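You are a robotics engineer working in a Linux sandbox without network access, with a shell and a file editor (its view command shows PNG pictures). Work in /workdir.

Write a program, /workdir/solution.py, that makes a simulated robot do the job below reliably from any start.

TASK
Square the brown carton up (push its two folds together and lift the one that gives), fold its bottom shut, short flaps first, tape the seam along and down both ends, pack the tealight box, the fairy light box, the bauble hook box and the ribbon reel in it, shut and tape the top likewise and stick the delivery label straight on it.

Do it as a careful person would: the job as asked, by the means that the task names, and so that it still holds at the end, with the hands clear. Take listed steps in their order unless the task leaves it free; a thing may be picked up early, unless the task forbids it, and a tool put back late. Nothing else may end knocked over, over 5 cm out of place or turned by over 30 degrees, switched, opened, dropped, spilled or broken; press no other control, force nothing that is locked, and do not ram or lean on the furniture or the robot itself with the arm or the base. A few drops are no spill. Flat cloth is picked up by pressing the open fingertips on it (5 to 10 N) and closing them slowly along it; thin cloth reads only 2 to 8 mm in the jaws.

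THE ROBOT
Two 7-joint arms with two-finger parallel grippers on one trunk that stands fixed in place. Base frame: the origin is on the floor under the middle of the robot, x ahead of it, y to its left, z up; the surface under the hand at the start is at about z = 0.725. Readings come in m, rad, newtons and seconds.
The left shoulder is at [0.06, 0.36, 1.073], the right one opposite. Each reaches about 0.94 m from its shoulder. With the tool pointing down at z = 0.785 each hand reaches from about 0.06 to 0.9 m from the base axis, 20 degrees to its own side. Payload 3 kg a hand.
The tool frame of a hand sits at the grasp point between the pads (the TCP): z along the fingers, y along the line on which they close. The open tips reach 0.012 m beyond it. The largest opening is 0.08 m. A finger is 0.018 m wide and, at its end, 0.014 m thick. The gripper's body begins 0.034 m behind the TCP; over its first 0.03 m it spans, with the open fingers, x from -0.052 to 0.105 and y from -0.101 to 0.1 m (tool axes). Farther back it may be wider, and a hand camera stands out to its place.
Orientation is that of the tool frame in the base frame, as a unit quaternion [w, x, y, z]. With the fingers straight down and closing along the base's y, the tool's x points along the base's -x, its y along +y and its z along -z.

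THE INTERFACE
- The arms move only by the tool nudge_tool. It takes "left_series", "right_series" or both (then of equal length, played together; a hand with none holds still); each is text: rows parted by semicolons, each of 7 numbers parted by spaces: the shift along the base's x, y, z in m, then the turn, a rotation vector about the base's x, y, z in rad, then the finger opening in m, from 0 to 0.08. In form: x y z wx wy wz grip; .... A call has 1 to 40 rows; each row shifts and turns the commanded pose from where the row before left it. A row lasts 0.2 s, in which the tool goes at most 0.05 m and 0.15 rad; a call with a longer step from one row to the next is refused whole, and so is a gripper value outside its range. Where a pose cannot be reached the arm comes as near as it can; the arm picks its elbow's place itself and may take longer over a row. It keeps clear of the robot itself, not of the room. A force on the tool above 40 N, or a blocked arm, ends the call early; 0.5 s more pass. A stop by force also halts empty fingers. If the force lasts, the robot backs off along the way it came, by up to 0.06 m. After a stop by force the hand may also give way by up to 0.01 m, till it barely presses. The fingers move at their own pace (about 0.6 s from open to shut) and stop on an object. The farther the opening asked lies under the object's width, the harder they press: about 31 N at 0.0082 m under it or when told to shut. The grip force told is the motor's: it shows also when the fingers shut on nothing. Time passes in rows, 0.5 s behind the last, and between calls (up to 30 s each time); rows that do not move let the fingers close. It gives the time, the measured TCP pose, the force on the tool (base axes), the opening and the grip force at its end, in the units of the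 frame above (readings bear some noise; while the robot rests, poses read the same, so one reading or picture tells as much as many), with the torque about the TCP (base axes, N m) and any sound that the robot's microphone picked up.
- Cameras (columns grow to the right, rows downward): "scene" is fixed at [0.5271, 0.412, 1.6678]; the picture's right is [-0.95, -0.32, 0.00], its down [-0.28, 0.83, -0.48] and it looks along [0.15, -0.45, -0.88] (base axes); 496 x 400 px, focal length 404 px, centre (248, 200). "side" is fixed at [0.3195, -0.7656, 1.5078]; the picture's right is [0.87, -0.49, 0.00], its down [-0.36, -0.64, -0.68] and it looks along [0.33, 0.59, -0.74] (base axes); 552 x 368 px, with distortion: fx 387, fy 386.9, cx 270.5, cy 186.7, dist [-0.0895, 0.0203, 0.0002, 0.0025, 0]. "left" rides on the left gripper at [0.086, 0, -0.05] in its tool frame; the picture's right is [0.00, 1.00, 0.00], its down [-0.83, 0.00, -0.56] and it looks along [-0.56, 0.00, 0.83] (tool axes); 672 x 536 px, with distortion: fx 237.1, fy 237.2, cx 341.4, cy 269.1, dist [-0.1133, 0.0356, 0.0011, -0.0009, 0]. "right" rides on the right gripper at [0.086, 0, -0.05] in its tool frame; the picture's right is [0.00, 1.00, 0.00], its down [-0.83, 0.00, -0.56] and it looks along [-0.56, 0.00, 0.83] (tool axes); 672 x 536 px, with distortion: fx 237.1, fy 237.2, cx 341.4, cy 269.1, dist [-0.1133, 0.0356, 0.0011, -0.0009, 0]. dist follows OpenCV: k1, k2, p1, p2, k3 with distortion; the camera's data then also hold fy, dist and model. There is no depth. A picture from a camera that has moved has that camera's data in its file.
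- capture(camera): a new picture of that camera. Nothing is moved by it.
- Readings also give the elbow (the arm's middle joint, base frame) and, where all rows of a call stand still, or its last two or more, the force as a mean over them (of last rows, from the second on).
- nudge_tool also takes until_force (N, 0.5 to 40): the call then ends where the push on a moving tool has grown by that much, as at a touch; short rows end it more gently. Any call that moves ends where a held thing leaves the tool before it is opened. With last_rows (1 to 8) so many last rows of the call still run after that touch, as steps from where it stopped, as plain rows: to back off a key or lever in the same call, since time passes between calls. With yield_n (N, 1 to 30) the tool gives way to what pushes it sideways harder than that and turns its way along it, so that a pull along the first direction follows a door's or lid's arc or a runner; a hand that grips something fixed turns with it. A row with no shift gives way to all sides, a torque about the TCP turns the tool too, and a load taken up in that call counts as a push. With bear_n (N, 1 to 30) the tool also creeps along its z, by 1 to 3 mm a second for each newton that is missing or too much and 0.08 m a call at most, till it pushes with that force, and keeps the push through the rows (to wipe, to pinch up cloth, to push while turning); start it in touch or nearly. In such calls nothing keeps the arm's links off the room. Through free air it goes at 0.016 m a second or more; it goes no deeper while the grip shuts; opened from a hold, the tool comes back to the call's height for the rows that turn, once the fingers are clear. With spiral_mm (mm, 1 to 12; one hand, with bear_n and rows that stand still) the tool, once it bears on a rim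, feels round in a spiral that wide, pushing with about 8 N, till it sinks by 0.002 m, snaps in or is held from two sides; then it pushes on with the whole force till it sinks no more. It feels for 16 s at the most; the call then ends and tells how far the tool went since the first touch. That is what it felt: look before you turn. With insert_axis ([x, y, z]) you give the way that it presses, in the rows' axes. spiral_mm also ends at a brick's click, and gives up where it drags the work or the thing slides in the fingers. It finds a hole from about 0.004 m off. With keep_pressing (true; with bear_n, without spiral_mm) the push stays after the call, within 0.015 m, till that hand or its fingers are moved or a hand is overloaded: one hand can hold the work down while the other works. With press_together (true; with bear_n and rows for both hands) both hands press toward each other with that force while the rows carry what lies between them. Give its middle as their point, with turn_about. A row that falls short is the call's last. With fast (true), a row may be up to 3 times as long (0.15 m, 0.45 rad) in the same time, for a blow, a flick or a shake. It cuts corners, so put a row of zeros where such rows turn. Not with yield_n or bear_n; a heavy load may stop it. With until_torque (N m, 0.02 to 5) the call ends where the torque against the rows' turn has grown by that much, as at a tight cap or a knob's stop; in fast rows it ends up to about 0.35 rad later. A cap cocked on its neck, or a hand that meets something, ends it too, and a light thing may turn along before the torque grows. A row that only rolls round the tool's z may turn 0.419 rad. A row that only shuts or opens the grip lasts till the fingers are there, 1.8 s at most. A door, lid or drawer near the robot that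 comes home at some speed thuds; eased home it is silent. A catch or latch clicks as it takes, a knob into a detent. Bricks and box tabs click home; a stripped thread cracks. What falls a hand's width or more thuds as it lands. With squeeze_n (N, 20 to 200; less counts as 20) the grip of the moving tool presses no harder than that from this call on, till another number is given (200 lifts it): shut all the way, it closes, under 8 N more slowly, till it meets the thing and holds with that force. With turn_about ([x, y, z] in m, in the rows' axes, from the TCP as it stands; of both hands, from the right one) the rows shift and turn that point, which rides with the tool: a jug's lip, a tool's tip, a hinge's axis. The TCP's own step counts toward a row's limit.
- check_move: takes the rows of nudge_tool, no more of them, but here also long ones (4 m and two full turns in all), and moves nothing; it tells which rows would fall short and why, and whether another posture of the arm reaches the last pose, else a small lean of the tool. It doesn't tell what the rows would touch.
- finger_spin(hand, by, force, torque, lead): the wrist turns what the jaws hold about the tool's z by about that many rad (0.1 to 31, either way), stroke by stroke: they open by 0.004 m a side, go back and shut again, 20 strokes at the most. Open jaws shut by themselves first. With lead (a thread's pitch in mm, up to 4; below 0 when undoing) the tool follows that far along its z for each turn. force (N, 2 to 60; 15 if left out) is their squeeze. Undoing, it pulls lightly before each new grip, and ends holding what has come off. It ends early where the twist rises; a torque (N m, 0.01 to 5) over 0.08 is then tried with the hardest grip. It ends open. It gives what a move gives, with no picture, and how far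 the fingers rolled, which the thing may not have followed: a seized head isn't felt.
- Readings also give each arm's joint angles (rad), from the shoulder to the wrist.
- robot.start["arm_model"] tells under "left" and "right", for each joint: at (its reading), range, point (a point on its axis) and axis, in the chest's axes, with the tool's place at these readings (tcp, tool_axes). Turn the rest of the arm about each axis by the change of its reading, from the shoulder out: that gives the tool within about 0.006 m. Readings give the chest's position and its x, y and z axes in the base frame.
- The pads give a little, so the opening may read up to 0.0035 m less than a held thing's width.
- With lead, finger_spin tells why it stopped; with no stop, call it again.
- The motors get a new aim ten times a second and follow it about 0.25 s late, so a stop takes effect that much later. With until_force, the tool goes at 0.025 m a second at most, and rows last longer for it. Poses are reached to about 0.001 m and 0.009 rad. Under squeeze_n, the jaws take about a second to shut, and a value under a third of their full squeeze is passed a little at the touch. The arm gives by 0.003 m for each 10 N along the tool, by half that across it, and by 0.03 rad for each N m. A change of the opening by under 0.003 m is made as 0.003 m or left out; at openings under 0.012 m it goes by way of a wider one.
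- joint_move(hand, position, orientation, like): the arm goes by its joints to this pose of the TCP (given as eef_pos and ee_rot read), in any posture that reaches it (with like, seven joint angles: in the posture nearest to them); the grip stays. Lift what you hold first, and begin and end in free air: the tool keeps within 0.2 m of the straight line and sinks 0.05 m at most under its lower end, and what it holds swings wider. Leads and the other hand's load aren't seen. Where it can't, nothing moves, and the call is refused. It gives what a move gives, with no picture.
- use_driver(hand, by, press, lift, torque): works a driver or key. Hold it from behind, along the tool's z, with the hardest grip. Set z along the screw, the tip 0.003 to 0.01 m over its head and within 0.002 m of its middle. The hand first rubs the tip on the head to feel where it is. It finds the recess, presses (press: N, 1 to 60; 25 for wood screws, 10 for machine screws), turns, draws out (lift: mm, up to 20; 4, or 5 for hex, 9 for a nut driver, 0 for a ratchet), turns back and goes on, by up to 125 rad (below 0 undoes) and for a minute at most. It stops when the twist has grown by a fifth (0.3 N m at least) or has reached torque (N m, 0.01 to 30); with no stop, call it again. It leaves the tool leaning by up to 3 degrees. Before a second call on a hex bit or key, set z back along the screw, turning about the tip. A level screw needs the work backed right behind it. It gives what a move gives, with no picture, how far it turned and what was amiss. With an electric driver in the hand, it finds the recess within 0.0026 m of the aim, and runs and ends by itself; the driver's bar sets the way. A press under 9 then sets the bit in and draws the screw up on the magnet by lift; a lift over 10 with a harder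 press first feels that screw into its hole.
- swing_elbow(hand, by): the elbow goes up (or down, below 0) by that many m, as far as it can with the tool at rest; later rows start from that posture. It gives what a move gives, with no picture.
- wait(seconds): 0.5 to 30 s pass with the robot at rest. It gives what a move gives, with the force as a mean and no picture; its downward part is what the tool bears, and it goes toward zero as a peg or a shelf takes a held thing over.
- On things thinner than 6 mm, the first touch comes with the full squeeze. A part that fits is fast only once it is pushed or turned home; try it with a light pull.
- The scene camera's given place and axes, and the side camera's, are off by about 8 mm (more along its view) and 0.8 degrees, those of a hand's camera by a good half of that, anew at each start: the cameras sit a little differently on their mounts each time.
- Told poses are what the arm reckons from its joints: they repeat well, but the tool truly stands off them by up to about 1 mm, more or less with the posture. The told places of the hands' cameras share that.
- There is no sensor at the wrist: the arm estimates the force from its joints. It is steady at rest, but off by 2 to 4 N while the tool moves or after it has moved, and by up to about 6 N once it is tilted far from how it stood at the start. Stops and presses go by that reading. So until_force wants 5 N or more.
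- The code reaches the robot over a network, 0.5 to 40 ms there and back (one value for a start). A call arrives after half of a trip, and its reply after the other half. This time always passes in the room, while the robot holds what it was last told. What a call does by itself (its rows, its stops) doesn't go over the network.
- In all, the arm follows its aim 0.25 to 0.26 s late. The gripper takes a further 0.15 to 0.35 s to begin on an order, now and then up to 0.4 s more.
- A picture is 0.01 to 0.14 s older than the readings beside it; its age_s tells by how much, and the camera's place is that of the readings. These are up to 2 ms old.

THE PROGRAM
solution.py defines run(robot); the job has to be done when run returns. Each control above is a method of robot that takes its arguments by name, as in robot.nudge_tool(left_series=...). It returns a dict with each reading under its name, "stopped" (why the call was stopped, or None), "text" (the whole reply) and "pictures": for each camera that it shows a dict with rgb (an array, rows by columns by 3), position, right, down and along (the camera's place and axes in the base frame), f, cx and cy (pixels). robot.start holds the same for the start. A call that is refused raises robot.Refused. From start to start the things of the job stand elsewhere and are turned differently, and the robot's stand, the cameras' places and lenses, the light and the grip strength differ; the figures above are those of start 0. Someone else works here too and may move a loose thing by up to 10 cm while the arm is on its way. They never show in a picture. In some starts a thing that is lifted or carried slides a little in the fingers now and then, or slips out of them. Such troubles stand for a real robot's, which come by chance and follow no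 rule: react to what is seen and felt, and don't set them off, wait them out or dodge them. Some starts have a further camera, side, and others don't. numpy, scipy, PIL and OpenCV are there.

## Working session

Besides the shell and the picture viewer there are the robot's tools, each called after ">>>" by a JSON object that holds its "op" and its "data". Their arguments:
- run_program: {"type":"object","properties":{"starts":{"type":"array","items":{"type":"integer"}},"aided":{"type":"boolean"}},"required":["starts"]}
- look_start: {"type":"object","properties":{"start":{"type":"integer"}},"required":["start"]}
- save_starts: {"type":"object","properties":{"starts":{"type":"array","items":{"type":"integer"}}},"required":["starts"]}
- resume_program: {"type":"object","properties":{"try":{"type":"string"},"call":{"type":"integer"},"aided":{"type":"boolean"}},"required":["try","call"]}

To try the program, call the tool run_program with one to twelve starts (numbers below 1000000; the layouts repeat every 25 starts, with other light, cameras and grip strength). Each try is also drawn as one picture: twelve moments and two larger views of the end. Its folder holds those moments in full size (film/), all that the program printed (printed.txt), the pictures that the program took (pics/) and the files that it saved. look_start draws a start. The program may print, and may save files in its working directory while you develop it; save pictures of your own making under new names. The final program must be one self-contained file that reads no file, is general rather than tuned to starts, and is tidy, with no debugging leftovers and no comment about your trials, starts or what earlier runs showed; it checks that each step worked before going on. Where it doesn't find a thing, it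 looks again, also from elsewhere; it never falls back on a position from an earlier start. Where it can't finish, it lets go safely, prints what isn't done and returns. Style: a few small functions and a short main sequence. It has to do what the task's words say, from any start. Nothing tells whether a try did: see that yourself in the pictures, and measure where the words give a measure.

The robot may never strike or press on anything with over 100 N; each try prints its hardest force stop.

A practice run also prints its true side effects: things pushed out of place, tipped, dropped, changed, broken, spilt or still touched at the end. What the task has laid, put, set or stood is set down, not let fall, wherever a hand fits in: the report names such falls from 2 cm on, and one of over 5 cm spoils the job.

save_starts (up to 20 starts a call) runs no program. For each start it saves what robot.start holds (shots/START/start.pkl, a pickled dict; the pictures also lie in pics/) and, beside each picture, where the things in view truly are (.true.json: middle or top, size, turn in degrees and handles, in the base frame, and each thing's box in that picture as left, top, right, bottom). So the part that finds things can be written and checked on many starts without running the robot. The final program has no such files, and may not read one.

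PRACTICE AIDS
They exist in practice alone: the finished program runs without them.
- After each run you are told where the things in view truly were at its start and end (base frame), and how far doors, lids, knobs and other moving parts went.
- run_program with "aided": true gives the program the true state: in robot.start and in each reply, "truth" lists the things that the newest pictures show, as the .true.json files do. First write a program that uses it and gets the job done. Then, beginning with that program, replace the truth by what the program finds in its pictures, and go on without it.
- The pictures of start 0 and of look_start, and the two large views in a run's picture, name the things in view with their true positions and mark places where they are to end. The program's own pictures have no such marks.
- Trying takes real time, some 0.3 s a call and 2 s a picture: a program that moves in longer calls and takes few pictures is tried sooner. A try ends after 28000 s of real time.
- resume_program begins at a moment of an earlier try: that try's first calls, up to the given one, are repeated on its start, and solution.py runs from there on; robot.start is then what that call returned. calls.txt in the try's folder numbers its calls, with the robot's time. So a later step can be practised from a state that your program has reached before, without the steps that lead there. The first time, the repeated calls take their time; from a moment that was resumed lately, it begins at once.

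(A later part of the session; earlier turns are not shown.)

```bash
cd /workdir; sed -n 330,640p src/4_steps.py
```

```text
    if bench.form[LONG].max() > -30:
        sweep(bench, push, 9, -100, -35, 3)
        expect_flaps(bench, LONG, SPLAYED[LONG])


def spread_short_flaps(bench):
    def push(side, angle):
        R = aim(0, np.interp(angle, (-50, 0), (22, 33)), 180) if side > 0 else from_end(side)
        return on_flap(bench, -side * X, angle, np.interp(angle, (-85, 0), (0.05, 0.066)), R, 0, True)

    if bench.form[SHORT].max() > -25:
        sweep(bench, push, 12, -85, -25, 5)
        expect_flaps(bench, SHORT, SPLAYED[SHORT])


def open_flaps(bench):
    """Bend the top flaps outward, out of the packing hand's way."""
    spread_long_flaps(bench)
    spread_short_flaps(bench)
    inspect_carton(bench)


def fold_short_flaps(bench):
    def push(side, angle):
        return on_flap(bench, -side * X, angle, np.interp(angle, (20, 115), (0.058, 0.045)), from_end(side, angle), 0)

    splayed = bench.form[SHORT].min() < -12
    sweep(bench, push, -58 if splayed else -15, 108, 35, 15, 0.025 * splayed)
    expect_flaps(bench, SHORT, 62)
    inspect_carton(bench)


def fold_long_flaps(bench):
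    """The right hand keeps both short flaps down until the left has folded a long one over them."""
    arms = bench.arms

    def push(side, angle, lean=45):
        return on_flap(bench, side * Y, angle, np.interp(angle, (30, 90), (0.059, 0.045)), from_side(side, lean), 0.05)

    def beside(side):
        return [shifted(push(side, -62), vec(0, 0.05 * side, 0.06)), shifted(push(side, -62), vec(0, 0.02 * side, -0.004))]

    hold = tip((0, -0.045, rim(bench) - 0.002), aim(90), 0.08)
    spot = approach(bench, 'carton', left=shifted(beside(1)[0], 0.06 * Z), right=shifted(hold, 0.12 * Z))
    arms.move(spot, right=[shifted(hold, 0.055 * Z)], left=beside(1))
    arms.move(spot, right=[hold], step=0.01)
    print('   hold', arms.force('right')) #D
    arms.move(spot, left=[push(1, angle) for angle in range(-62, 59, 6)], step=0.01)
    arms.move(spot, right=[shifted(hold, 0.1 * Z), shifted(beside(-1)[0], 0.06 * Z), *beside(-1)])
    arms.move(spot, left=[push(1, angle, np.interp(angle, (58, 90), (45, 8))) for angle in range(62, 91, 4)], step=0.01)
    arms.shift('left', -0.004 * Z, step=0.003)
    print('   A down', arms.force('left')) #D
    arms.move(spot, right=[push(-1, angle) for angle in range(-62, 95, 6)], step=0.01)
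    arms.wait(8)
    arms.move(spot, **both(lambda s, angle: push(s, angle, 8 if s > 0 else 45), range(90, 19, -10)), step=0.012)
    arms.move(**{hand: [shifted(arms.goal[hand], vec(0, 0.06 * s, 0.08))] for hand, s in SIDE.items()})
    expect_flaps(bench, slice(1, 5), (89, 89, 48, 48))
    inspect_carton(bench)


def shut_flaps(bench):
    """Short flaps first; the long ones are spread beforehand, as the hands need their room."""
    if bench.form[SHORT].min() < 40:
        spread_long_flaps(bench)
        fold_short_flaps(bench)
    if bench.form[LONG].min() < 25:
        fold_long_flaps(bench)


# ---------------------------------------------------------------- tape

# The hand leans back until the handle's tail all but rests against it, so that the nose cannot droop.
GUN_GRASP = Pose(HANDLE, aim(0, 20, 180), 0.05)
NOSE = GUN_GRASP.R.T @ (ROLLER - HANDLE)     # the roller in the tool frame


def with_gun(point, tilt):
    """The pose that has the gun's roller at the point, its nose swung from straight down toward the robot."""
    R = rot(Y, tilt) @ aim(-90, 90, -90) @ DOWN @ GUN_GRASP.R
    return Pose(np.asarray(point, float) - R @ NOSE, R, None)


def gun_way(start, end, *via, step=0.04, lag=1.0):
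    """Poses, one for each row, that turn the gun evenly while its roller goes by way of the points, with a lag above 1 late."""
    points = np.array([start.p + start.R @ NOSE, *via, end.p + end.R @ NOSE])
    lengths = np.r_[0, np.linalg.norm(np.diff(points, axis=0), axis=1).cumsum()]
    count = int(np.ceil(max(lag * lengths[-1] / step, Rotation.from_matrix(end.R @ start.R.T).magnitude() / 0.11)))
    return [pose._replace(p=vec(*(np.interp(length, lengths, axis) for axis in points.T)) - pose.R @ NOSE)
            for length, pose in zip(lengths[-1] * np.linspace(0, 1, count + 1)[1:] ** lag, between('right', start, end, count))]


def room_at_gun(bench, spot):
    return hand_gap('right', placed(spot, GUN_GRASP), bench.points('tape gun'))


def take_gun(bench):
    arms = bench.arms
    spot = close_in(bench, 'tape gun', 'right', shifted(GUN_GRASP._replace(R=DOWN), 0.14 * Z), shifted(GUN_GRASP, 0.06 * Z))
    require(room_at_gun(bench, spot) > -0.002, 'there is no room for the hand at the tape gun')
    arms.move(spot, right=[shifted(GUN_GRASP, 0.01 * Z)], step=0.03)
    arms.move(spot, right=[GUN_GRASP], step=0.004)
    print('   at gun', arms.force('right'), off(arms)) #D
    arms.hold('right', 'tape gun', GUN_GRASP, 200)
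    arms.shift('right', 0.03 * Z, step=0.015)
    print('   gun', arms.width('right'), arms.readings['right_finger_force'], off(arms)) #D
    require(0.018 < arms.width('right') < 0.026, 'the tape gun is not well in the hand')


def put_gun_back(bench):
    """Carry the gun to its place the short way, over the carton if that is between."""
    arms, spot, start = bench.arms, bench.spot['carton'], bench.arms.goal['right']
    x, y, z = seen_from(spot, start.p + start.R @ NOSE)
    level = max(z, bench.points_of('carton')[:, 2].max() + 0.045)
    via = at(spot, [(x, y, level), (max(x, -0.02), -0.18, level)]) if y > -0.18 else ()
    above = shifted(GUN_GRASP._replace(R=aim(0, 10, 180)), 0.13 * Z)
    arms.move(right=gun_way(start, placed(bench.home, above), *via), step=0.049, turn=30)
    arms.move(bench.home, right=[shifted(GUN_GRASP, 0.025 * Z)], step=0.03)
    arms.move(bench.home, right=[shifted(GUN_GRASP, 0.0005 * Z)], step=0.006)
    print('   gun back', arms.width('right'), arms.force('right'), off(arms), arms.heard); arms.heard = '' #D
    arms.let_go('right', 0.05)
    arms.shift('right', 0.15 * Z)
    bench.spot['tape gun'] = bench.home
    bench.look('tape gun', 'right')


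def press_flaps(bench):
    """Hold both long flaps down at their near end, with a fingertip of the left hand on each."""
    def press(angle):
        radius = np.interp(angle, (35, 90), (0.058, 0.05))
        half = WIDTH / 2 - radius * sin(angle) + CARD / 2 * cos(angle)
        return tip((-0.058, 0, rim(bench) + radius * cos(angle) + CARD / 2 * sin(angle)), aim(0, 12, 180), min(0.08, 2 * half))

    spot = approach(bench, 'carton', left=shifted(press(35), 0.07 * Z))
    bench.arms.move(spot, left=[press(35)])
    bench.arms.move(spot, left=[press(angle) for angle in range(40, 91, 5)], step=0.006)
    bench.arms.shift('left', -0.01 * Z, step=0.003)
    print('   pressed', bench.arms.force('left')) #D


def run_tape(bench):
    """Up the far wall, along the seam and down the near wall, while the left hand holds the flaps shut."""
    arms, spot = bench.arms, bench.spot['carton']
    top, end = rim(bench) + CARD / 2, LENGTH / 2 + CARD

    def roll(*keys, first=()):
        """Each key is the roller's x, its height over the top, the gun's tilt and the roller's step in a row."""
        way = [arms.goal['right'], *first]
        for x, z, tilt, step in keys:
            way += gun_way(way[-1], placed(spot, with_gun((x, 0, top + z), tilt)), step=step)
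        arms.move(right=way[1:], step=0.049, turn=30)
        print('   roll', np.round(keys[-1], 3), len(way), arms.force('right'), arms.readings['right_moment'][1], arms.width('right'), off(arms), arms.heard); arms.heard = '' #D

    beside = gun_way(arms.goal['right'], placed(spot, with_gun((end + 0.035, -0.12, top - 0.04), -5)), at(spot, (end + 0.04, -0.26, top - 0.04)), lag=1.5)
    roll((end + 0.032, -0.047, 6, 0.04), (end + 0.018, -0.047, 10, 0.008), first=beside)
    # The gun gives in the grip, and its roller sinks as it does. Press on until the tape takes.
    for x in end + np.arange(0.002, -0.015, -0.004):
        roll((x, -0.0426 + 0.45 * (end - x), 10, 0.004))
        if arms.hears('rip') or arms.readings['right_moment'][1] < -1.1:
            break
    roll((x - 0.006, 0.002 + 0.32 * (end - x), 10, 0.004))
    roll((end + 0.002, 0.019, 10, 0.003), (end - 0.009, 0.019, -2, 0.003), (end - 0.012, 0.009, -4, 0.002), (end - 0.04, 0.008, -4, 0.004))
    steady = tip((0.02, 0.054, top - 0.006), from_side(1, 25), 0.07)
    arms.shift('left', 0.06 * Z)
    arms.move(spot, left=[tip((-0.05, 0.22, top + 0.09), aim(0, 12, 180)), shifted(steady, vec(0, 0.15, 0.08)),
                          shifted(steady, 0.06 * Z), shifted(steady, 0.018 * Z)])
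    arms.move(spot, left=[steady], step=0.004)
    print('   steady', arms.force('left')) #D
    roll((0, 0.0075, -6, 0.008), (0.008 - end, 0.0075, -6, 0.008))
    roll((-end, 0.012, -6, 0.004), (-end - 0.006, 0.013, -30, 0.002), (-end - 0.015, 0.007, -62, 0.002),
         (-end - 0.015, -0.004, -62, 0.004), (-end - 0.003, -0.007, -62, 0.004))
    roll((-end + 0.001, -0.033, -62, 0.004))
    roll((-end - 0.005, -0.042, -42, 0.001), (-end - 0.009, -0.044, -30, 0.0007))
    roll((-end - 0.045, -0.044, -30, 0.009))
    expect_flaps(bench, slice(1, 5), 90)
    put_gun_back(bench)
    arms.shift('left', 0.1 * Z)


def is_taped(bench):
    """Whether the flaps lie shut and the tape is seen all along the seam and on both end walls."""
    if bench.form[LONG].min() < 75:
        return False
    arms, top, end = bench.arms, rim(bench) + CARD / 2, LENGTH / 2 + CARD
    spot = inspect_carton(bench)
    views = [bench.view(hand) for hand in SIDE]
    for hand, pose in (('left', tip((-0.2, 0, top + 0.05), aim(0))), ('right', tip((0.17, 0, top + 0.05), aim(180, 12, 180)))):
        back = arms.goal[hand]
        arms.travel(spot, top + 0.12, **{hand: pose})
        views.append(bench.view(hand))
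        arms.travel(height=top + 0.12, **{hand: back})
    stretches = [(views, (-0.1, 0, top), (0.1, 0, top)), (views[2:3], (-end, 0, top - 0.012), (-end, 0, top - 0.034)),
                 (views[3:], (end, 0, top - 0.012), (end, 0, top - 0.034))]
    shares = [np.any([view.shows_tape(at(spot, np.linspace(first, last, 20)), rot(Z, spot[2]) @ Y) for view in views], axis=0).mean()
              for views, first, last in stretches]
    print('   taped', np.round(shares, 2), [int(v.shows_tape(at(spot, np.linspace((x, 0, top - 0.0105), (x, 0, top - 0.0795), 70)), rot(Z, spot[2]) @ Y).sum()) + 10 for v, x in zip(views[2:], (-end, end))]) #D
    return min(shares) > 0.85


def tape(bench):
    if not is_taped(bench):
        tidy_up(bench)
        shut_flaps(bench)
        park(bench, 'right')
        press_flaps(bench)
        take_gun(bench)
        run_tape(bench)
        require(is_taped(bench), 'the tape does not cover the seam and both ends')


# ---------------------------------------------------------------- goods

# Where each good goes: how far from its middle it is held and with what lean it is picked up;
# then the fingertips in the carton, the lean about the jaws' line and the lean along the carton.
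Slot = namedtuple('Slot', 'offset pick_lean point lean tilt')
SLOTS = {'tealight box': Slot(0.03, 8, (0.024, -0.026, TABLE + 0.055), 22, 16),
         'fairy light box': Slot(0.025, 3, (-0.027, -0.024, TABLE + 0.056), 22, -16),
         'bauble hook box': Slot(0.008, 3, (0.002, 0.025, TABLE + 0.062), 3, 0),
         'ribbon reel': Slot(0, 20, (0.002, -0.037, TABLE + 0.066), 20, 0)}
Grasp = namedtuple('Grasp', 'hand pose width')


def grasp_on(size, hand, turn, lean, tilt=0, skew=0, offset=0, depth=0.011):
    """A pinch on the top of a good, in its own frame; a positive lean raises the hand camera."""
    length, width, height = size
    width = length if turn % 180 == 90 else width
    R = rot(Z, turn + skew) @ rot(X, tilt) @ aim(0, lean)
    point = rot(Z, turn) @ vec(-offset, 0, TABLE + height - depth)
    return Grasp(hand, tip(point, R, min(0.08, width + 0.026 + abs(skew) / 2000)), width)


def turns_for(size, quarters):
    length, width, _ = size
    return range(0, 360, 20 if length == width else 90 if quarters and length < 0.07 else 180)


def packing_grasps(bench, name):
    size, slot = bench.size(name), SLOTS[name]
    return [grasp_on(size, 'left', turn, slot.pick_lean, offset=slot.offset) for turn in turns_for(size, False)]


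def carrying_grasps(size):
    """All kinds of grasp, the plainest first."""
    length, width, height = size
    slants = [(0, 0)] if length == width else [(0, 0), (0, 15), (0, -15), (12, 0), (-12, 0), *itertools.product((12, -12), (15, -15))]
    return [grasp_on(size, hand, turn, lean, tilt, skew, depth=min(height / 2, height - 0.016))
            for hand in SIDE for tilt, skew in slants for lean in (0, -12, -22, -28, 15, 25, 35, 45, 55)
            for turn in turns_for(size, True) if skew == 0 or turn % 180 == 0]


def fingertips_at(hand, point):
    """Ways to bring the shut fingertips to a point, from all sides."""
    return [Grasp(hand, tip(point, aim(toward + turn, lean, toward), 0), 0)
            for lean in (10, 25, 38, 48, 56) for toward in range(0, 360, 15) for turn in (180, 0)]


def lead_in(grasp):
    """The way by which the hand comes and goes: from above to a pinch, along the fingers to a touch."""
    back = Z if grasp.width else -grasp.pose.R[:, 2]
    return [shifted(grasp.pose, offset) for offset in (0.08 * back + 0.05 * Z, 0.08 * back, 0.04 * back, 0 * Z)]


def feasible(grasps, spot, others):
    """Those of the grasps on a thing at the spot that are within reach and have room, with that room."""
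    for grasp in grasps:
        hand, pose = grasp.hand, placed(spot, grasp.pose)
        twist = swing_and_twist(hand, pose.R)[3] * SIDE[hand]
        slack = 0.8 - np.linalg.norm(wrist(hand, pose)[1])
        if slack > 0 and -215 < twist < 95:
            room = min(hand_gap(hand, placed(spot, stop), others) for stop in lead_in(grasp))
            if room > 0.002:
                yield grasp, min(room, 0.012, 0.002 + 0.3 * slack)


def backdrop(bench, name, spot):
    """Points on whatever may stand behind the thing."""
    back = max(0.9, at(spot, bench.shape(name)[0])[..., 0].max()) + 0.02
    return cloud([slab(vec(back, spot[1] - 0.2, TABLE), 0.4 * Y, vec(0.1, 0, 0.25), 0.001 * X)], 0.02)


def packing_scene(bench, name):
    """Points on what will stand round the good when its turn comes."""
    others = bench.points('carton', name, *list(GOODS)[:list(GOODS).index(name)])
    return np.concatenate([others, at(WORK, cloud(carton_shape(UPRIGHT, SPLAYED)))])


def choose_grasp(bench, name, grasps, *avoid):
    """The roomiest of the grasps that the arm reaches, if any."""
    spot = bench.spot[name]
    options = feasible(grasps, spot, np.concatenate([bench.points(name), backdrop(bench, name, spot), *avoid]))
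    for grasp, _ in sorted(options, key=lambda option: -option[1])[:40]:
        first, *way = [placed(spot, pose) for pose in lead_in(grasp)]
        if bench.arms.reaches(grasp.hand, bench.arms.route(grasp.hand, first, 0.98) + way):
            return grasp
    return None


def pick(bench, name, grasp):
    arms, hand = bench.arms, grasp.hand
    spot = close_in(bench, name, hand, shifted(grasp.pose, 0.1 * Z), shifted(grasp.pose, 0.025 * Z))
    arms.move(spot, **{hand: [grasp.pose]}, step=0.013)
    arms.hold(hand, name, grasp.pose, 25)
    arms.shift(hand, 0.05 * Z, step=0.025)
    print('   picked', name, arms.width(hand), grasp.width) #D
    require(abs(arms.width(hand) - grasp.width) < 0.013, f'the {name} is not well in the hand')


def set_down(bench, hand, spot):
    arms, (name, grasp) = bench.arms, bench.arms.held[hand]
    arms.travel(spot, max(TABLE + 0.12, arms.goal[hand].p[2]), **{hand: shifted(grasp, 0.012 * Z)})
    arms.shift(hand, -0.02 * Z, until_force=6, step=0.004)
    arms.let_go(hand, grasp.grip)
```

```bash
cd /workdir; grep -nE "^==|taped|Trouble|roll|steady|gun " runs/064_start154/log.txt | cut -c1-200 | head -80
```

```text
1:== 0 find the things call 0 t=0.0
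3:   sight tape gun 8 1.22 [ 0.7598 -0.4751 -3.6   ] 
9:   sight tape gun 8 1.75 [ 0.7594 -0.4721 -4.359 ] 
15:== 1 square the carton up call 12 t=16.5
49:== 2 stand it bottom up call 92 t=194.4
54:== 3 fold the bottom shut call 104 t=221.2
64:== 4 tape the bottom call 139 t=307.1
67:   sight tape gun 1 1.76 [ 0.7594 -0.4731 -4.3777] 
68:   sight tape gun 1 1.7 [ 0.7584 -0.4723 -4.118 ] 
69:   at gun [-1.6  0.2  1.8] (array([-0.5, -0.3,  0.6]), array([-0.6, -0.5, -0.2]))
70:   gun 0.0221 21.8 (array([-0.7, -0.3, -0.9]), array([-0.7, -0.2, -2. ]))
71:   roll [ 0.132 -0.047 10.     0.008] 26 [ 0.3 -1.9 -5.6] 0.21 0.0221 (array([-0.4, -0.2,  0.2]), array([-0.1, -0.5,  0. ])) 
72:   roll [ 0.116 -0.044 10.     0.004] 6 [ 3.7 -2.5 -4.9] -0.37 0.0222 (array([ 1.2, -1.2, -0.3]), array([ 4.8, -1.2, -1.7])) heard: rip
73:   roll [ 0.11   0.001 10.     0.004] 13 [ 3.  -2.6 -6.4] -0.58 0.0229 (array([ 1.1, -1.2, -0.2]), array([ 4.5, -1.4, -1.4])) 
74:   roll [ 0.074  0.008 -4.     0.004] 26 [ 2.8 -2.5 14.1] 0.15 0.0221 (array([ 0.4, -0.6,  7.2]), array([1.9, 0.8, 7.1])) heard: snap, rip, rip
75:   steady [-2.5 -0.8 15.3]
76:   roll [-0.106  0.008 -6.     0.008] 25 [ 3.5 -2.9 19. ] -0.01 0.0221 (array([ 1.5, -1.3,  7.6]), array([ 4.2, -0.2,  7.4])) heard: rip, rip, rip, rip
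77:   roll [ -0.116  -0.007 -62.      0.004] 21 [-3.5 -1.2 -4.7] 0.79 0.0237 (array([-0.7, -0.1, -1.7]), array([-3.3,  0.9, -4.9])) 
78:   roll [ -0.112  -0.033 -62.      0.004] 8 [-2.8 -0.3 -4.6] 0.83 0.0242 (array([-1.2, -0.1, -1.5]), array([-3.9,  1.1, -4.9])) heard: snap, rip
79:   roll [ -0.122  -0.044 -30.      0.001] 19 [-4.3 -1.2 -1.8] 0.88 0.0235 (array([-1.4,  0.1,  0.4]), array([-2.5,  1.5, -0. ])) 
80:   roll [ -0.158  -0.044 -30.      0.009] 6 [ 0.6 -0.6 -4.6] 0.46 0.0227 (array([-0.3, -0.4, -0.6]), array([-0.2, -0.4, -0.5])) 
81:   gun back 0.0221 [-0.2 -0.4 -2.3] (array([-0.2, -0.3, -0.1]), array([-0.3, -0.5, -0.3])) heard: snap
82:   sight tape gun 1 1.79 [ 0.7621 -0.4739 -4.8084] 
84:   taped [1. 0. 0.] [30, 30]
85:Trouble: the tape does not cover the seam and both ends
92:   sight tape gun 8 1.78 [ 0.7635 -0.4727 -4.8514] 
99:   taped [1. 0. 0.] [31, 30]
102:   sight tape gun 1 1.77 [ 0.7625 -0.4731 -4.7473] 
103:   sight tape gun 1 1.75 [ 0.7638 -0.4732 -4.4891] 
104:   at gun [-0.4  0.   0.8] (array([-0.2,  0. ,  1.3]), array([-0.1,  0.4, -0.8]))
105:   gun 0.0221 21.9 (array([-1. , -0.1, -0.8]), array([-0.8,  0.6, -2.5]))
106:   roll [ 0.132 -0.047 10.     0.008] 26 [-0.7 -1.5 -5.7] 0.11 0.0221 (array([-0.2, -0.2, -0.3]), array([ 0.1,  0.6, -0.4])) 
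107:   roll [ 0.116 -0.044 10.     0.004] 6 [ 4.3 -1.7 -5.2] -0.39 0.0221 (array([ 1.8, -1.6,  0.5]), array([ 6.2, -1.4, -1.1])) 
108:   roll [ 0.112 -0.042 10.     0.004] 3 [ 4.  -1.1 -4.9] -0.45 0.0226 (array([ 1.4, -1.1,  0.1]), array([ 5.9, -0.9, -1.5])) heard: rip
109:   roll [ 0.106  0.003 10.     0.004] 13 [ 4.1 -2.4 -6.1] -0.48 0.0232 (array([ 1.4, -1.1,  0.3]), array([ 5.6, -1.4, -1.2])) 
110:   roll [ 0.074  0.008 -4.     0.004] 26 [ 0.4 -2.  13.7] 0.09 0.0221 (array([ 1.3, -0.5,  8.1]), array([2.9, 1.7, 8. ])) heard: snap, rip, rip
111:   steady [-2.3  1.5 13.9]
112:   roll [-0.106  0.008 -6.     0.008] 25 [ 2.4 -1.3 17. ] -0.06 0.0221 (array([ 2.1, -1. ,  8.6]), array([4.4, 0.7, 8.4])) heard: rip, rip, rip, rip
113:   roll [ -0.116  -0.007 -62.      0.004] 21 [-4.  -0.4 -4.9] 0.85 0.0237 (array([-1. , -0.1, -1.2]), array([-3.6,  1.5, -4.6])) 
114:   roll [ -0.112  -0.033 -62.      0.004] 8 [-3.5 -1.2 -5.9] 0.85 0.0243 (array([-1.1, -0.1, -1.1]), array([-3.7,  1.5, -4.5])) heard: rip, rip
115:   roll [ -0.122  -0.044 -30.      0.001] 19 [-5.2 -1.5 -1. ] 0.8 0.0237 (array([-1.7,  0.6,  0.5]), array([-2.6,  1.7,  0.2])) 
116:   roll [ -0.158  -0.044 -30.      0.009] 6 [ 0.3 -2.  -6.1] 0.34 0.0227 (array([ 0.2, -0.8, -0.1]), array([ 0.5, -0.3, -0. ])) 
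117:   gun back 0.0221 [-0.9  0.1 -3. ] (array([-0.2,  0.2,  0.1]), array([-0.4, -0.3, -0.5])) heard: snap
118:   sight tape gun 1 1.78 [ 0.7645 -0.4742 -5.1277] 
120:   taped [1. 1. 0.] [60, 31]
121:Trouble: the tape does not cover the seam and both ends
128:   sight tape gun 8 1.77 [ 0.7653 -0.4732 -5.0914] 
135:   taped [1. 1. 0.] [60, 30]
138:   sight tape gun 1 1.77 [ 0.7649 -0.4742 -5.2066] 
139:   sight tape gun 1 1.69 [ 0.7637 -0.4736 -4.9519] 
140:   at gun [-1.3 -0.7  2.1] (array([-0.6,  0.2,  0.9]), array([-0.4,  0.9,  0.2]))
141:   gun 0.0221 22.1 (array([ 0.6, -0.7, -0.9]), array([ 0.8, -0.1, -0.4]))
142:   roll [ 0.132 -0.047 10.     0.008] 26 [ 0.5 -1.7 -5.3] 0.27 0.0221 (array([ 1.7, -0.2, -0.6]), array([ 3.3, -0.2, -1.2])) 
143:   roll [ 0.116 -0.044 10.     0.004] 6 [ 4.4 -2.7 -5.7] -0.28 0.0221 (array([ 2.5, -1.4,  0.2]), array([ 6.4, -2.6, -1.3])) heard: rip
144:   roll [ 0.11   0.001 10.     0.004] 13 [ 4.3 -2.2 -6.3] -0.47 0.0227 (array([ 2.3, -0.8, -0.4]), array([ 6.6, -2.4, -2. ])) heard: rip
145:   roll [ 0.074  0.008 -4.     0.004] 26 [ 1.8 -2.4 10.8] 0.25 0.0221 (array([ 1.9, -0.2,  6.9]), array([3.2, 0.3, 6.8])) heard: rip, rip
146:   steady [-2.6  1.4 14.4]
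147:   roll [-0.106  0.008 -6.     0.008] 25 [ 2.6 -2.1 14.5] 0.05 0.0221 (array([ 2.2, -0.9,  7.2]), array([ 5.2, -0.1,  7. ])) heard: rip, rip, rip, rip
148:   roll [ -0.116  -0.007 -62.      0.004] 21 [-4.9 -1.2 -5.4] 0.97 0.0237 (array([ 0.2,  0. , -1.4]), array([-2.1,  0.4, -4.2])) heard: rip, rip
149:   roll [ -0.112  -0.033 -62.      0.004] 8 [-3.7 -1.  -5.4] 0.82 0.0243 (array([ 0.1,  0. , -1.5]), array([-2.2, -0.1, -4.3])) heard: rip
150:   roll [ -0.122  -0.044 -30.      0.001] 19 [-4.3 -0.6 -2.6] 0.52 0.0237 (array([-0.1, -0.2,  0.5]), array([-1.2,  0.3,  0.1])) heard: snap
151:   roll [ -0.158  -0.044 -30.      0.009] 6 [ 0.5 -1.1 -5.6] 0.29 0.0229 (array([ 1. , -0.3, -0.8]), array([ 1.7, -0.9, -0.5])) 
152:   gun back 0.0221 [ 0.6 -0.1 -4.3] (array([0.6, 0.9, 0.3]), array([0.7, 1.4, 0.8])) 
153:   sight tape gun 1 1.8 [ 0.7639 -0.4716 -4.369 ] 
155:   taped [1. 1. 1.] [59, 63]
156:== 5 put the tape gun down call 324 t=681.2
157:== 6 stand the carton upright call 324 t=681.2
166:== 7 open the top call 349 t=736.5
172:== 8 pack the tealight box call 368 t=774.7
181:== 9 pack the fairy light box call 387 t=801.9
190:== 10 pack the bauble hook box call 406 t=825.2
199:== 11 pack the ribbon reel call 425 t=849.6
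208:== 12 fold the top shut call 446 t=885.2
216:== 13 tape the top call 473 t=960.4
220:   sight tape gun 1 1.77 [ 0.7638 -0.4718 -4.4636] 
221:   sight tape gun 1 1.72 [ 0.7629 -0.471  -4.1853] 
222:   at gun [-1.3 -0.3  1. ] (array([-0.5, -0.1,  0.1]), array([-0.6, -0.3, -1.9]))
223:   gun 0.0221 21.8 (array([ 0.8, -0.6,  0.1]), array([ 0.8, -0.5,  0.7]))
224:   roll [ 0.132 -0.047 10.     0.008] 27 [ 0.1 -1.6 -5.4] 0.16 0.0221 (array([-0. ,  0.7, -0.8]), array([ 1.4,  1.5, -1.3])) 
225:   roll [ 0.116 -0.044 10.     0.004] 6 [ 4.3 -1.7 -5.6] -0.43 0.0222 (array([ 1.9, -1.4, -0.1]), array([ 5.7, -2.2, -1.5])) heard: rip
```

```bash
cd /workdir; grep -nE "^==|taped|Trouble|roll|steady|gun |attempt|Not" runs/064_start134/log.txt | cut -c1-200 | head -120
```

```text
1:== 0 find the things call 0 t=0.0
3:   sight tape gun 8 1.28 [ 0.7577 -0.4766  4.4982] 
9:   sight tape gun 8 1.78 [ 0.7588 -0.4723  4.8672] 
15:== 1 square the carton up call 12 t=15.1
37:== 2 stand it bottom up call 59 t=140.4
42:== 3 fold the bottom shut call 71 t=167.2
52:== 4 tape the bottom call 106 t=254.7
55:   sight tape gun 1 1.77 [ 0.7585 -0.4727  4.8768] 
56:   sight tape gun 1 1.83 [ 0.7596 -0.4719  4.9796] 
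57:   at gun [-3.5 -0.4  6.2] (array([-0.6, -0.8,  0.8]), array([-0.6, -0.9, -0.8]))
58:   gun 0.022 19.6 (array([-0.7, -0.1, -0.8]), array([-0.7, -0.2, -2.1]))
59:Trouble: a thing has slipped from the hand
60:   ['attempt:1846', 'tape:1317', 'run_tape:1265', 'roll:1261', 'move:179', 'require:33'] 279.8
66:   sight tape gun 8 0.88 [  0.7529  -0.0636 119.7917] 
67:   sight tape gun 8 1.31 [  0.8728  -0.2871 -64.2902] 
68:   sight tape gun 8 0.75 [  0.7167  -0.0982 150.785 ] 
69:   sight tape gun 8 0.53 [  0.7954  -0.1791 120.8986] 
70:   sight tape gun 8 0.49 [   0.6414   -0.2039 -181.3933] 
71:   sight tape gun 8 0.48 [  0.6827  -0.1206 146.5424] 
72:   sight tape gun 8 0.56 [  0.6581  -0.1478 107.8711] 
73:   sight tape gun 8 0.5 [  0.6657  -0.1471 103.6822] 
74:   sight tape gun 8 0.64 [  0.6594  -0.1451 112.9802] 
75:   sight tape gun 8 1.31 [  0.8728  -0.2871 -64.2902] 
81:   sight tape gun 1 1.13 [  0.8729  -0.2877 -63.3028] 
82:   poke tape gun 1 [  0.873  -0.288 -63.303] [ 17. -19.   0.  42.]
88:   sight tape gun 8 1.27 [  0.7184  -0.2195 119.4789] 
89:   sight tape gun 8 1.39 [  0.8414  -0.4481 -63.8749] 
90:   sight tape gun 8 0.75 [  0.7029  -0.208  133.7714] 
91:   sight tape gun 8 0.84 [  0.7505  -0.2086 120.4562] 
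92:   sight tape gun 8 0.49 [  0.7019  -0.1968 119.1392] 
93:   sight tape gun 8 0.43 [  0.6815  -0.1718 103.9056] 
94:   sight tape gun 8 0.25 [ 0.7017 -0.1578 73.2658] 
95:   sight tape gun 8 0.37 [  0.7666  -0.3778 -52.5984] 
96:   sight tape gun 8 0.27 [ 0.7119 -0.1603 75.0382] 
97:   sight tape gun 8 1.39 [  0.8414  -0.4481 -63.8749] 
103:   sight tape gun 1 1.44 [  0.8438  -0.447  -63.9488] 
104:   sight tape gun 1 0.97 [  0.8435  -0.4471 -64.6701] 
105:   picked tape gun 0.0218 0.022
112:   sight tape gun 8 1.74 [ 0.7583 -0.394   0.9156] 
113:   sight tape gun 8 0.65 [ 0.7602 -0.3943 18.2154] 
114:   sight tape gun 8 0.39 [ 0.7466 -0.3923 11.9397] 
115:   sight tape gun 8 0.54 [ 0.7461 -0.4089  7.3552] 
116:   sight tape gun 8 0.33 [ 0.7262 -0.3976 12.0842] 
117:   sight tape gun 8 0.27 [  0.766   -0.3996 159.8207] 
118:   sight tape gun 8 0.32 [ 0.7276 -0.3983  9.9686] 
119:   sight tape gun 8 0.35 [   0.7499   -0.4027 -164.8445] 
120:   sight tape gun 8 0.24 [ 0.7383 -0.3995 14.597 ] 
121:   sight tape gun 8 1.7 [ 0.7579 -0.3938  0.9856] 
127:   sight tape gun 1 1.75 [ 0.7586 -0.3939  1.0344] 
128:   sight tape gun 1 1.84 [ 0.7595 -0.3937  0.9483] 
129:   at gun [-2.   0.4  3.8] (array([-0.9, -1. ,  0.2]), array([-1.1, -1.7, -1.5]))
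130:   gun 0.022 19.9 (array([-0.3, -0.7, -1.1]), array([-0.5, -1.5, -3.4]))
131:   gun back 0.022 [-1.3  0.3 -2.3] (array([-0.1, -0.7, -0.2]), array([-0.1, -0.7, -1. ])) 
132:   sight tape gun 1 1.79 [ 0.759  -0.4728  4.8547] 
135:   sight tape gun 1 1.74 [ 0.76   -0.4722  4.9561] 
136:   sight tape gun 1 1.84 [ 0.7598 -0.4724  4.9315] 
137:   at gun [-2.9 -0.1  6.9] (array([-1. ,  0.2, -1.4]), array([-0.9,  0.8, -3.1]))
138:   gun 0.022 20.2 (array([-0.6, -0.1, -2.8]), array([-0.5,  0.8, -5.2]))
139:   roll [ 0.132 -0.047 10.     0.008] 27 [ 2.6  0.1 -4.3] 0.16 0.022 (array([-0.3, -0. , -2.6]), array([ 0.7,  0.9, -3. ])) 
140:   roll [ 0.116 -0.044 10.     0.004] 6 [ 5.6 -0.7 -6.6] -0.39 0.0224 (array([ 0.9, -0.3, -2. ]), array([ 4.5, -0.3, -3.4])) 
141:   roll [ 0.112 -0.042 10.     0.004] 3 [ 6.9  1.3 -6.5] -0.34 0.0226 (array([ 1.3, -0.2, -1.6]), array([ 5. , -0.2, -3. ])) heard: rip
142:   roll [ 0.106  0.003 10.     0.004] 13 [ 6.7 -0.2 -8.5] -0.44 0.0234 (array([ 0.6, -0.7, -1.8]), array([ 4.6, -1. , -3.3])) 
143:   roll [ 0.074  0.008 -4.     0.004] 26 [ 5.1  0.9 14.8] 0.06 0.022 (array([ 0.1, -0.4,  6.8]), array([2.5, 0.4, 6.6])) heard: snap, rip, rip
144:   steady [-5.3  1.1 17.3]
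145:   roll [-0.106  0.008 -6.     0.008] 25 [ 5.4 -0.3 20.6] -0.04 0.022 (array([ 1.7, -0.9,  7.4]), array([ 5.8, -0.4,  7.1])) heard: rip, rip, rip, rip
146:   roll [ -0.116  -0.007 -62.      0.004] 21 [-2.5  1.4 -4.2] 0.78 0.0234 (array([-1.3,  0.1, -2.8]), array([-3.8,  1.5, -6. ])) 
147:   roll [ -0.112  -0.033 -62.      0.004] 8 [-2.3  0.8 -5. ] 0.68 0.024 (array([-0.9,  0.1, -3. ]), array([-3.4,  1.6, -6.2])) 
148:   roll [ -0.122  -0.044 -30.      0.001] 19 [-4.6  0.1 -3.6] 0.48 0.0238 (array([-1. ,  0.6, -1.8]), array([-2. ,  2.1, -2.2])) 
149:   roll [ -0.158  -0.044 -30.      0.009] 5 [ 2.9  1.1 -8.2] 0.2 0.0236 (array([-0. ,  0.2, -2.6]), array([ 0.2,  1.3, -2.5])) 
150:   gun back 0.0224 [-2.6 -0.4 -1.2] (array([-0.4, -0.3, -1.8]), array([-0.3,  0.3, -2.1])) heard: snap
151:   sight tape gun 1 1.81 [ 0.7645 -0.4739  3.2239] 
153:   taped [1. 0. 0.] [10, 31]
154:Trouble: the tape does not cover the seam and both ends
155:   ['attempt:1846', 'tape:1318', 'require:33'] 579.7
160:   sight tape gun 8 1.79 [ 0.764  -0.4744  2.9046] 
161:   sight tape gun 8 0.65 [ 0.767  -0.5292  1.1105] 
162:   sight tape gun 8 0.57 [ 0.7661 -0.4711 15.5459] 
163:   sight tape gun 8 0.58 [ 0.7583 -0.476  16.7553] 
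164:   sight tape gun 8 0.47 [ 0.7696 -0.4749  8.5079] 
165:   sight tape gun 8 0.41 [ 0.7633 -0.4745  4.4573] 
166:   sight tape gun 8 0.41 [ 0.7423 -0.4747  0.5314] 
167:   sight tape gun 8 0.52 [ 0.7577 -0.4637 -0.0344] 
168:   sight tape gun 8 0.35 [   0.6113   -0.4829 -165.4688] 
169:   sight tape gun 8 1.77 [ 0.7639 -0.4743  2.9684] 
176:   taped [1. 0. 0.] [10, 30]
179:   sight tape gun 1 1.74 [ 0.7642 -0.4744  3.0496] 
180:   sight tape gun 1 1.77 [ 0.7639 -0.4742  3.1355] 
181:   at gun [-1.1  0.4  4.4] (array([-0.7,  0.2,  0.3]), array([-0.5,  1.3, -1.4]))
182:   gun 0.022 19.5 (array([-0.5,  0.2, -1.4]), array([-0.3,  1.4, -3. ]))
183:Trouble: a thing has slipped from the hand
184:   ['attempt:1846', 'tape:1317', 'run_tape:1265', 'roll:1261', 'move:179', 'require:33'] 661.7
190:   sight tape gun 8 0.39 [  1.1167  -0.0569 163.4011] 
191:   sight tape gun 8 0.57 [   0.7258   -0.0927 -182.4516] 
192:   sight tape gun 8 0.63 [ 0.9371 -0.1159 -8.6023] 
193:   sight tape gun 8 0.84 [ 0.9307 -0.1185 -0.029 ] 
194:   sight tape gun 8 0.61 [  0.9351  -0.1166 -11.6854] 
195:   sight tape gun 8 0.57 [   0.9314   -0.1138 -181.3253] 
196:   sight tape gun 8 1.18 [   0.9326   -0.1133 -188.6784] 
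197:   sight tape gun 8 1.05 [   0.9288   -0.1307 -182.938 ] 
198:   sight tape gun 8 0.86 [   0.929    -0.1044 -187.5457] 
199:   sight tape gun 8 1.18 [   0.9326   -0.1133 -188.6784] 
206:   taped [1. 0. 0.] [10, 31]
215:   sight tape gun 8 0.37 [  1.1226  -0.0526 162.0059] 
216:   sight tape gun 8 0.55 [  0.8046   0.0088 135.1501] 
217:   sight tape gun 8 0.55 [  0.9437  -0.116  -11.3702] 
218:   sight tape gun 8 0.68 [  0.9263  -0.1134 -18.8002] 
219:   sight tape gun 8 0.58 [ 0.9461 -0.1166 -5.7637] 
220:   sight tape gun 8 0.59 [   0.9321   -0.1181 -177.8192] 
221:   sight tape gun 8 1.09 [   0.9316   -0.1132 -188.9465] 
222:   sight tape gun 8 1.06 [   0.9279   -0.1308 -182.5948] 
223:   sight tape gun 8 0.85 [   0.9316   -0.0996 -190.603 ] 
224:   sight tape gun 8 1.09 [   0.9316   -0.1132 -188.9465] 
230:   sight tape gun 1 1.1 [   0.9324   -0.117  -186.9015] 
231:   poke tape gun 6 [   0.932   -0.117 -186.901] [ 30. -38.   0.  38.]
238:   sight tape gun 8 0.7 [  1.0143  -0.4301 -59.5591] 
239:   sight tape gun 8 1.13 [  0.8831  -0.2094 120.9481] 
240:   sight tape gun 8 0.45 [  0.6965  -0.0034 119.7599] 
241:   sight tape gun 8 0.42 [  0.6719  -0.0408 134.5785] 
242:   sight tape gun 8 0.21 [  0.9629  -0.4535 -60.2175] 
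243:   sight tape gun 8 0.39 [  0.6657   0.0684 131.067 ] 
```

```bash
cd /workdir; for d in runs/064_*; do echo $d $(grep -m1 "   gun 0" $d/log.txt | cut -c1-22); grep -E "taped|Trouble" $d/log.txt | cut -c1-120; done
```

```text
runs/064_start103 gun 0.0221 25.0 (ar
Trouble: a thing has slipped from the hand
   taped [1. 1. 1.] [61, 62]
Trouble: a thing has slipped from the hand
   taped [1. 1. 1.] [80, 80]
runs/064_start124 gun 0.022 41.1 (arr
   taped [1. 1. 1.] [61, 62]
   taped [1. 1. 1.] [80, 80]
runs/064_start129 gun 0.0219 43.1 (ar
   taped [1. 1. 1.] [60, 62]
Trouble: a thing has slipped from the hand
   taped [1. 1. 1.] [80, 80]
runs/064_start130 gun 0.0218 25.9 (ar
Trouble: a thing has slipped from the hand
   taped [1. 1. 1.] [60, 60]
Trouble: the tealight box is not where it was
Trouble: a thing has slipped from the hand
   taped [1. 1. 1.] [80, 80]
runs/064_start134 gun 0.022 19.6 (arr
Trouble: a thing has slipped from the hand
   taped [1. 0. 0.] [10, 31]
Trouble: the tape does not cover the seam and both ends
   taped [1. 0. 0.] [10, 30]
Trouble: a thing has slipped from the hand
   taped [1. 0. 0.] [10, 31]
Trouble: a thing has slipped from the hand
   taped [1. 0. 0.] [10, 31]
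Trouble: a thing has slipped from the hand
   taped [1. 0. 0.] [10, 31]
   taped [1. 0. 1.] [10, 62]
Trouble: the tape does not cover the seam and both ends
runs/064_start135 gun 0.0218 26.7 (ar
Trouble: a thing has slipped from the hand
   taped [1. 1. 1.] [59, 62]
   taped [1. 1. 1.] [80, 80]
runs/064_start136 gun 0.0218 44.1 (ar
   taped [1. 1. 1.] [61, 62]
   taped [1. 1. 1.] [80, 80]
runs/064_start142 gun 0.0221 24.1 (ar
   taped [1. 1. 1.] [61, 62]
   taped [1. 1. 1.] [80, 80]
runs/064_start148 gun 0.022 22.8 (arr
   taped [1. 1. 1.] [61, 62]
   taped [1. 1. 1.] [80, 80]
runs/064_start154 gun 0.0221 21.8 (ar
   taped [1. 0. 0.] [30, 30]
Trouble: the tape does not cover the seam and both ends
   taped [1. 0. 0.] [31, 30]
   taped [1. 1. 0.] [60, 31]
Trouble: the tape does not cover the seam and both ends
   taped [1. 1. 0.] [60, 30]
   taped [1. 1. 1.] [59, 63]
   taped [1. 0. 1.] [46, 80]
Trouble: the tape does not cover the seam and both ends
   taped [1. 0. 1.] [47, 80]
   taped [1. 1. 1.] [76, 80]
runs/064_start159 gun 0.022 27.7 (arr
   taped [1. 1. 1.] [61, 62]
   taped [1. 1. 1.] [80, 80]
runs/064_start162 gun 0.0219 21.2 (ar
   taped [1. 1. 1.] [61, 62]
   taped [1. 1. 1.] [80, 80]
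```

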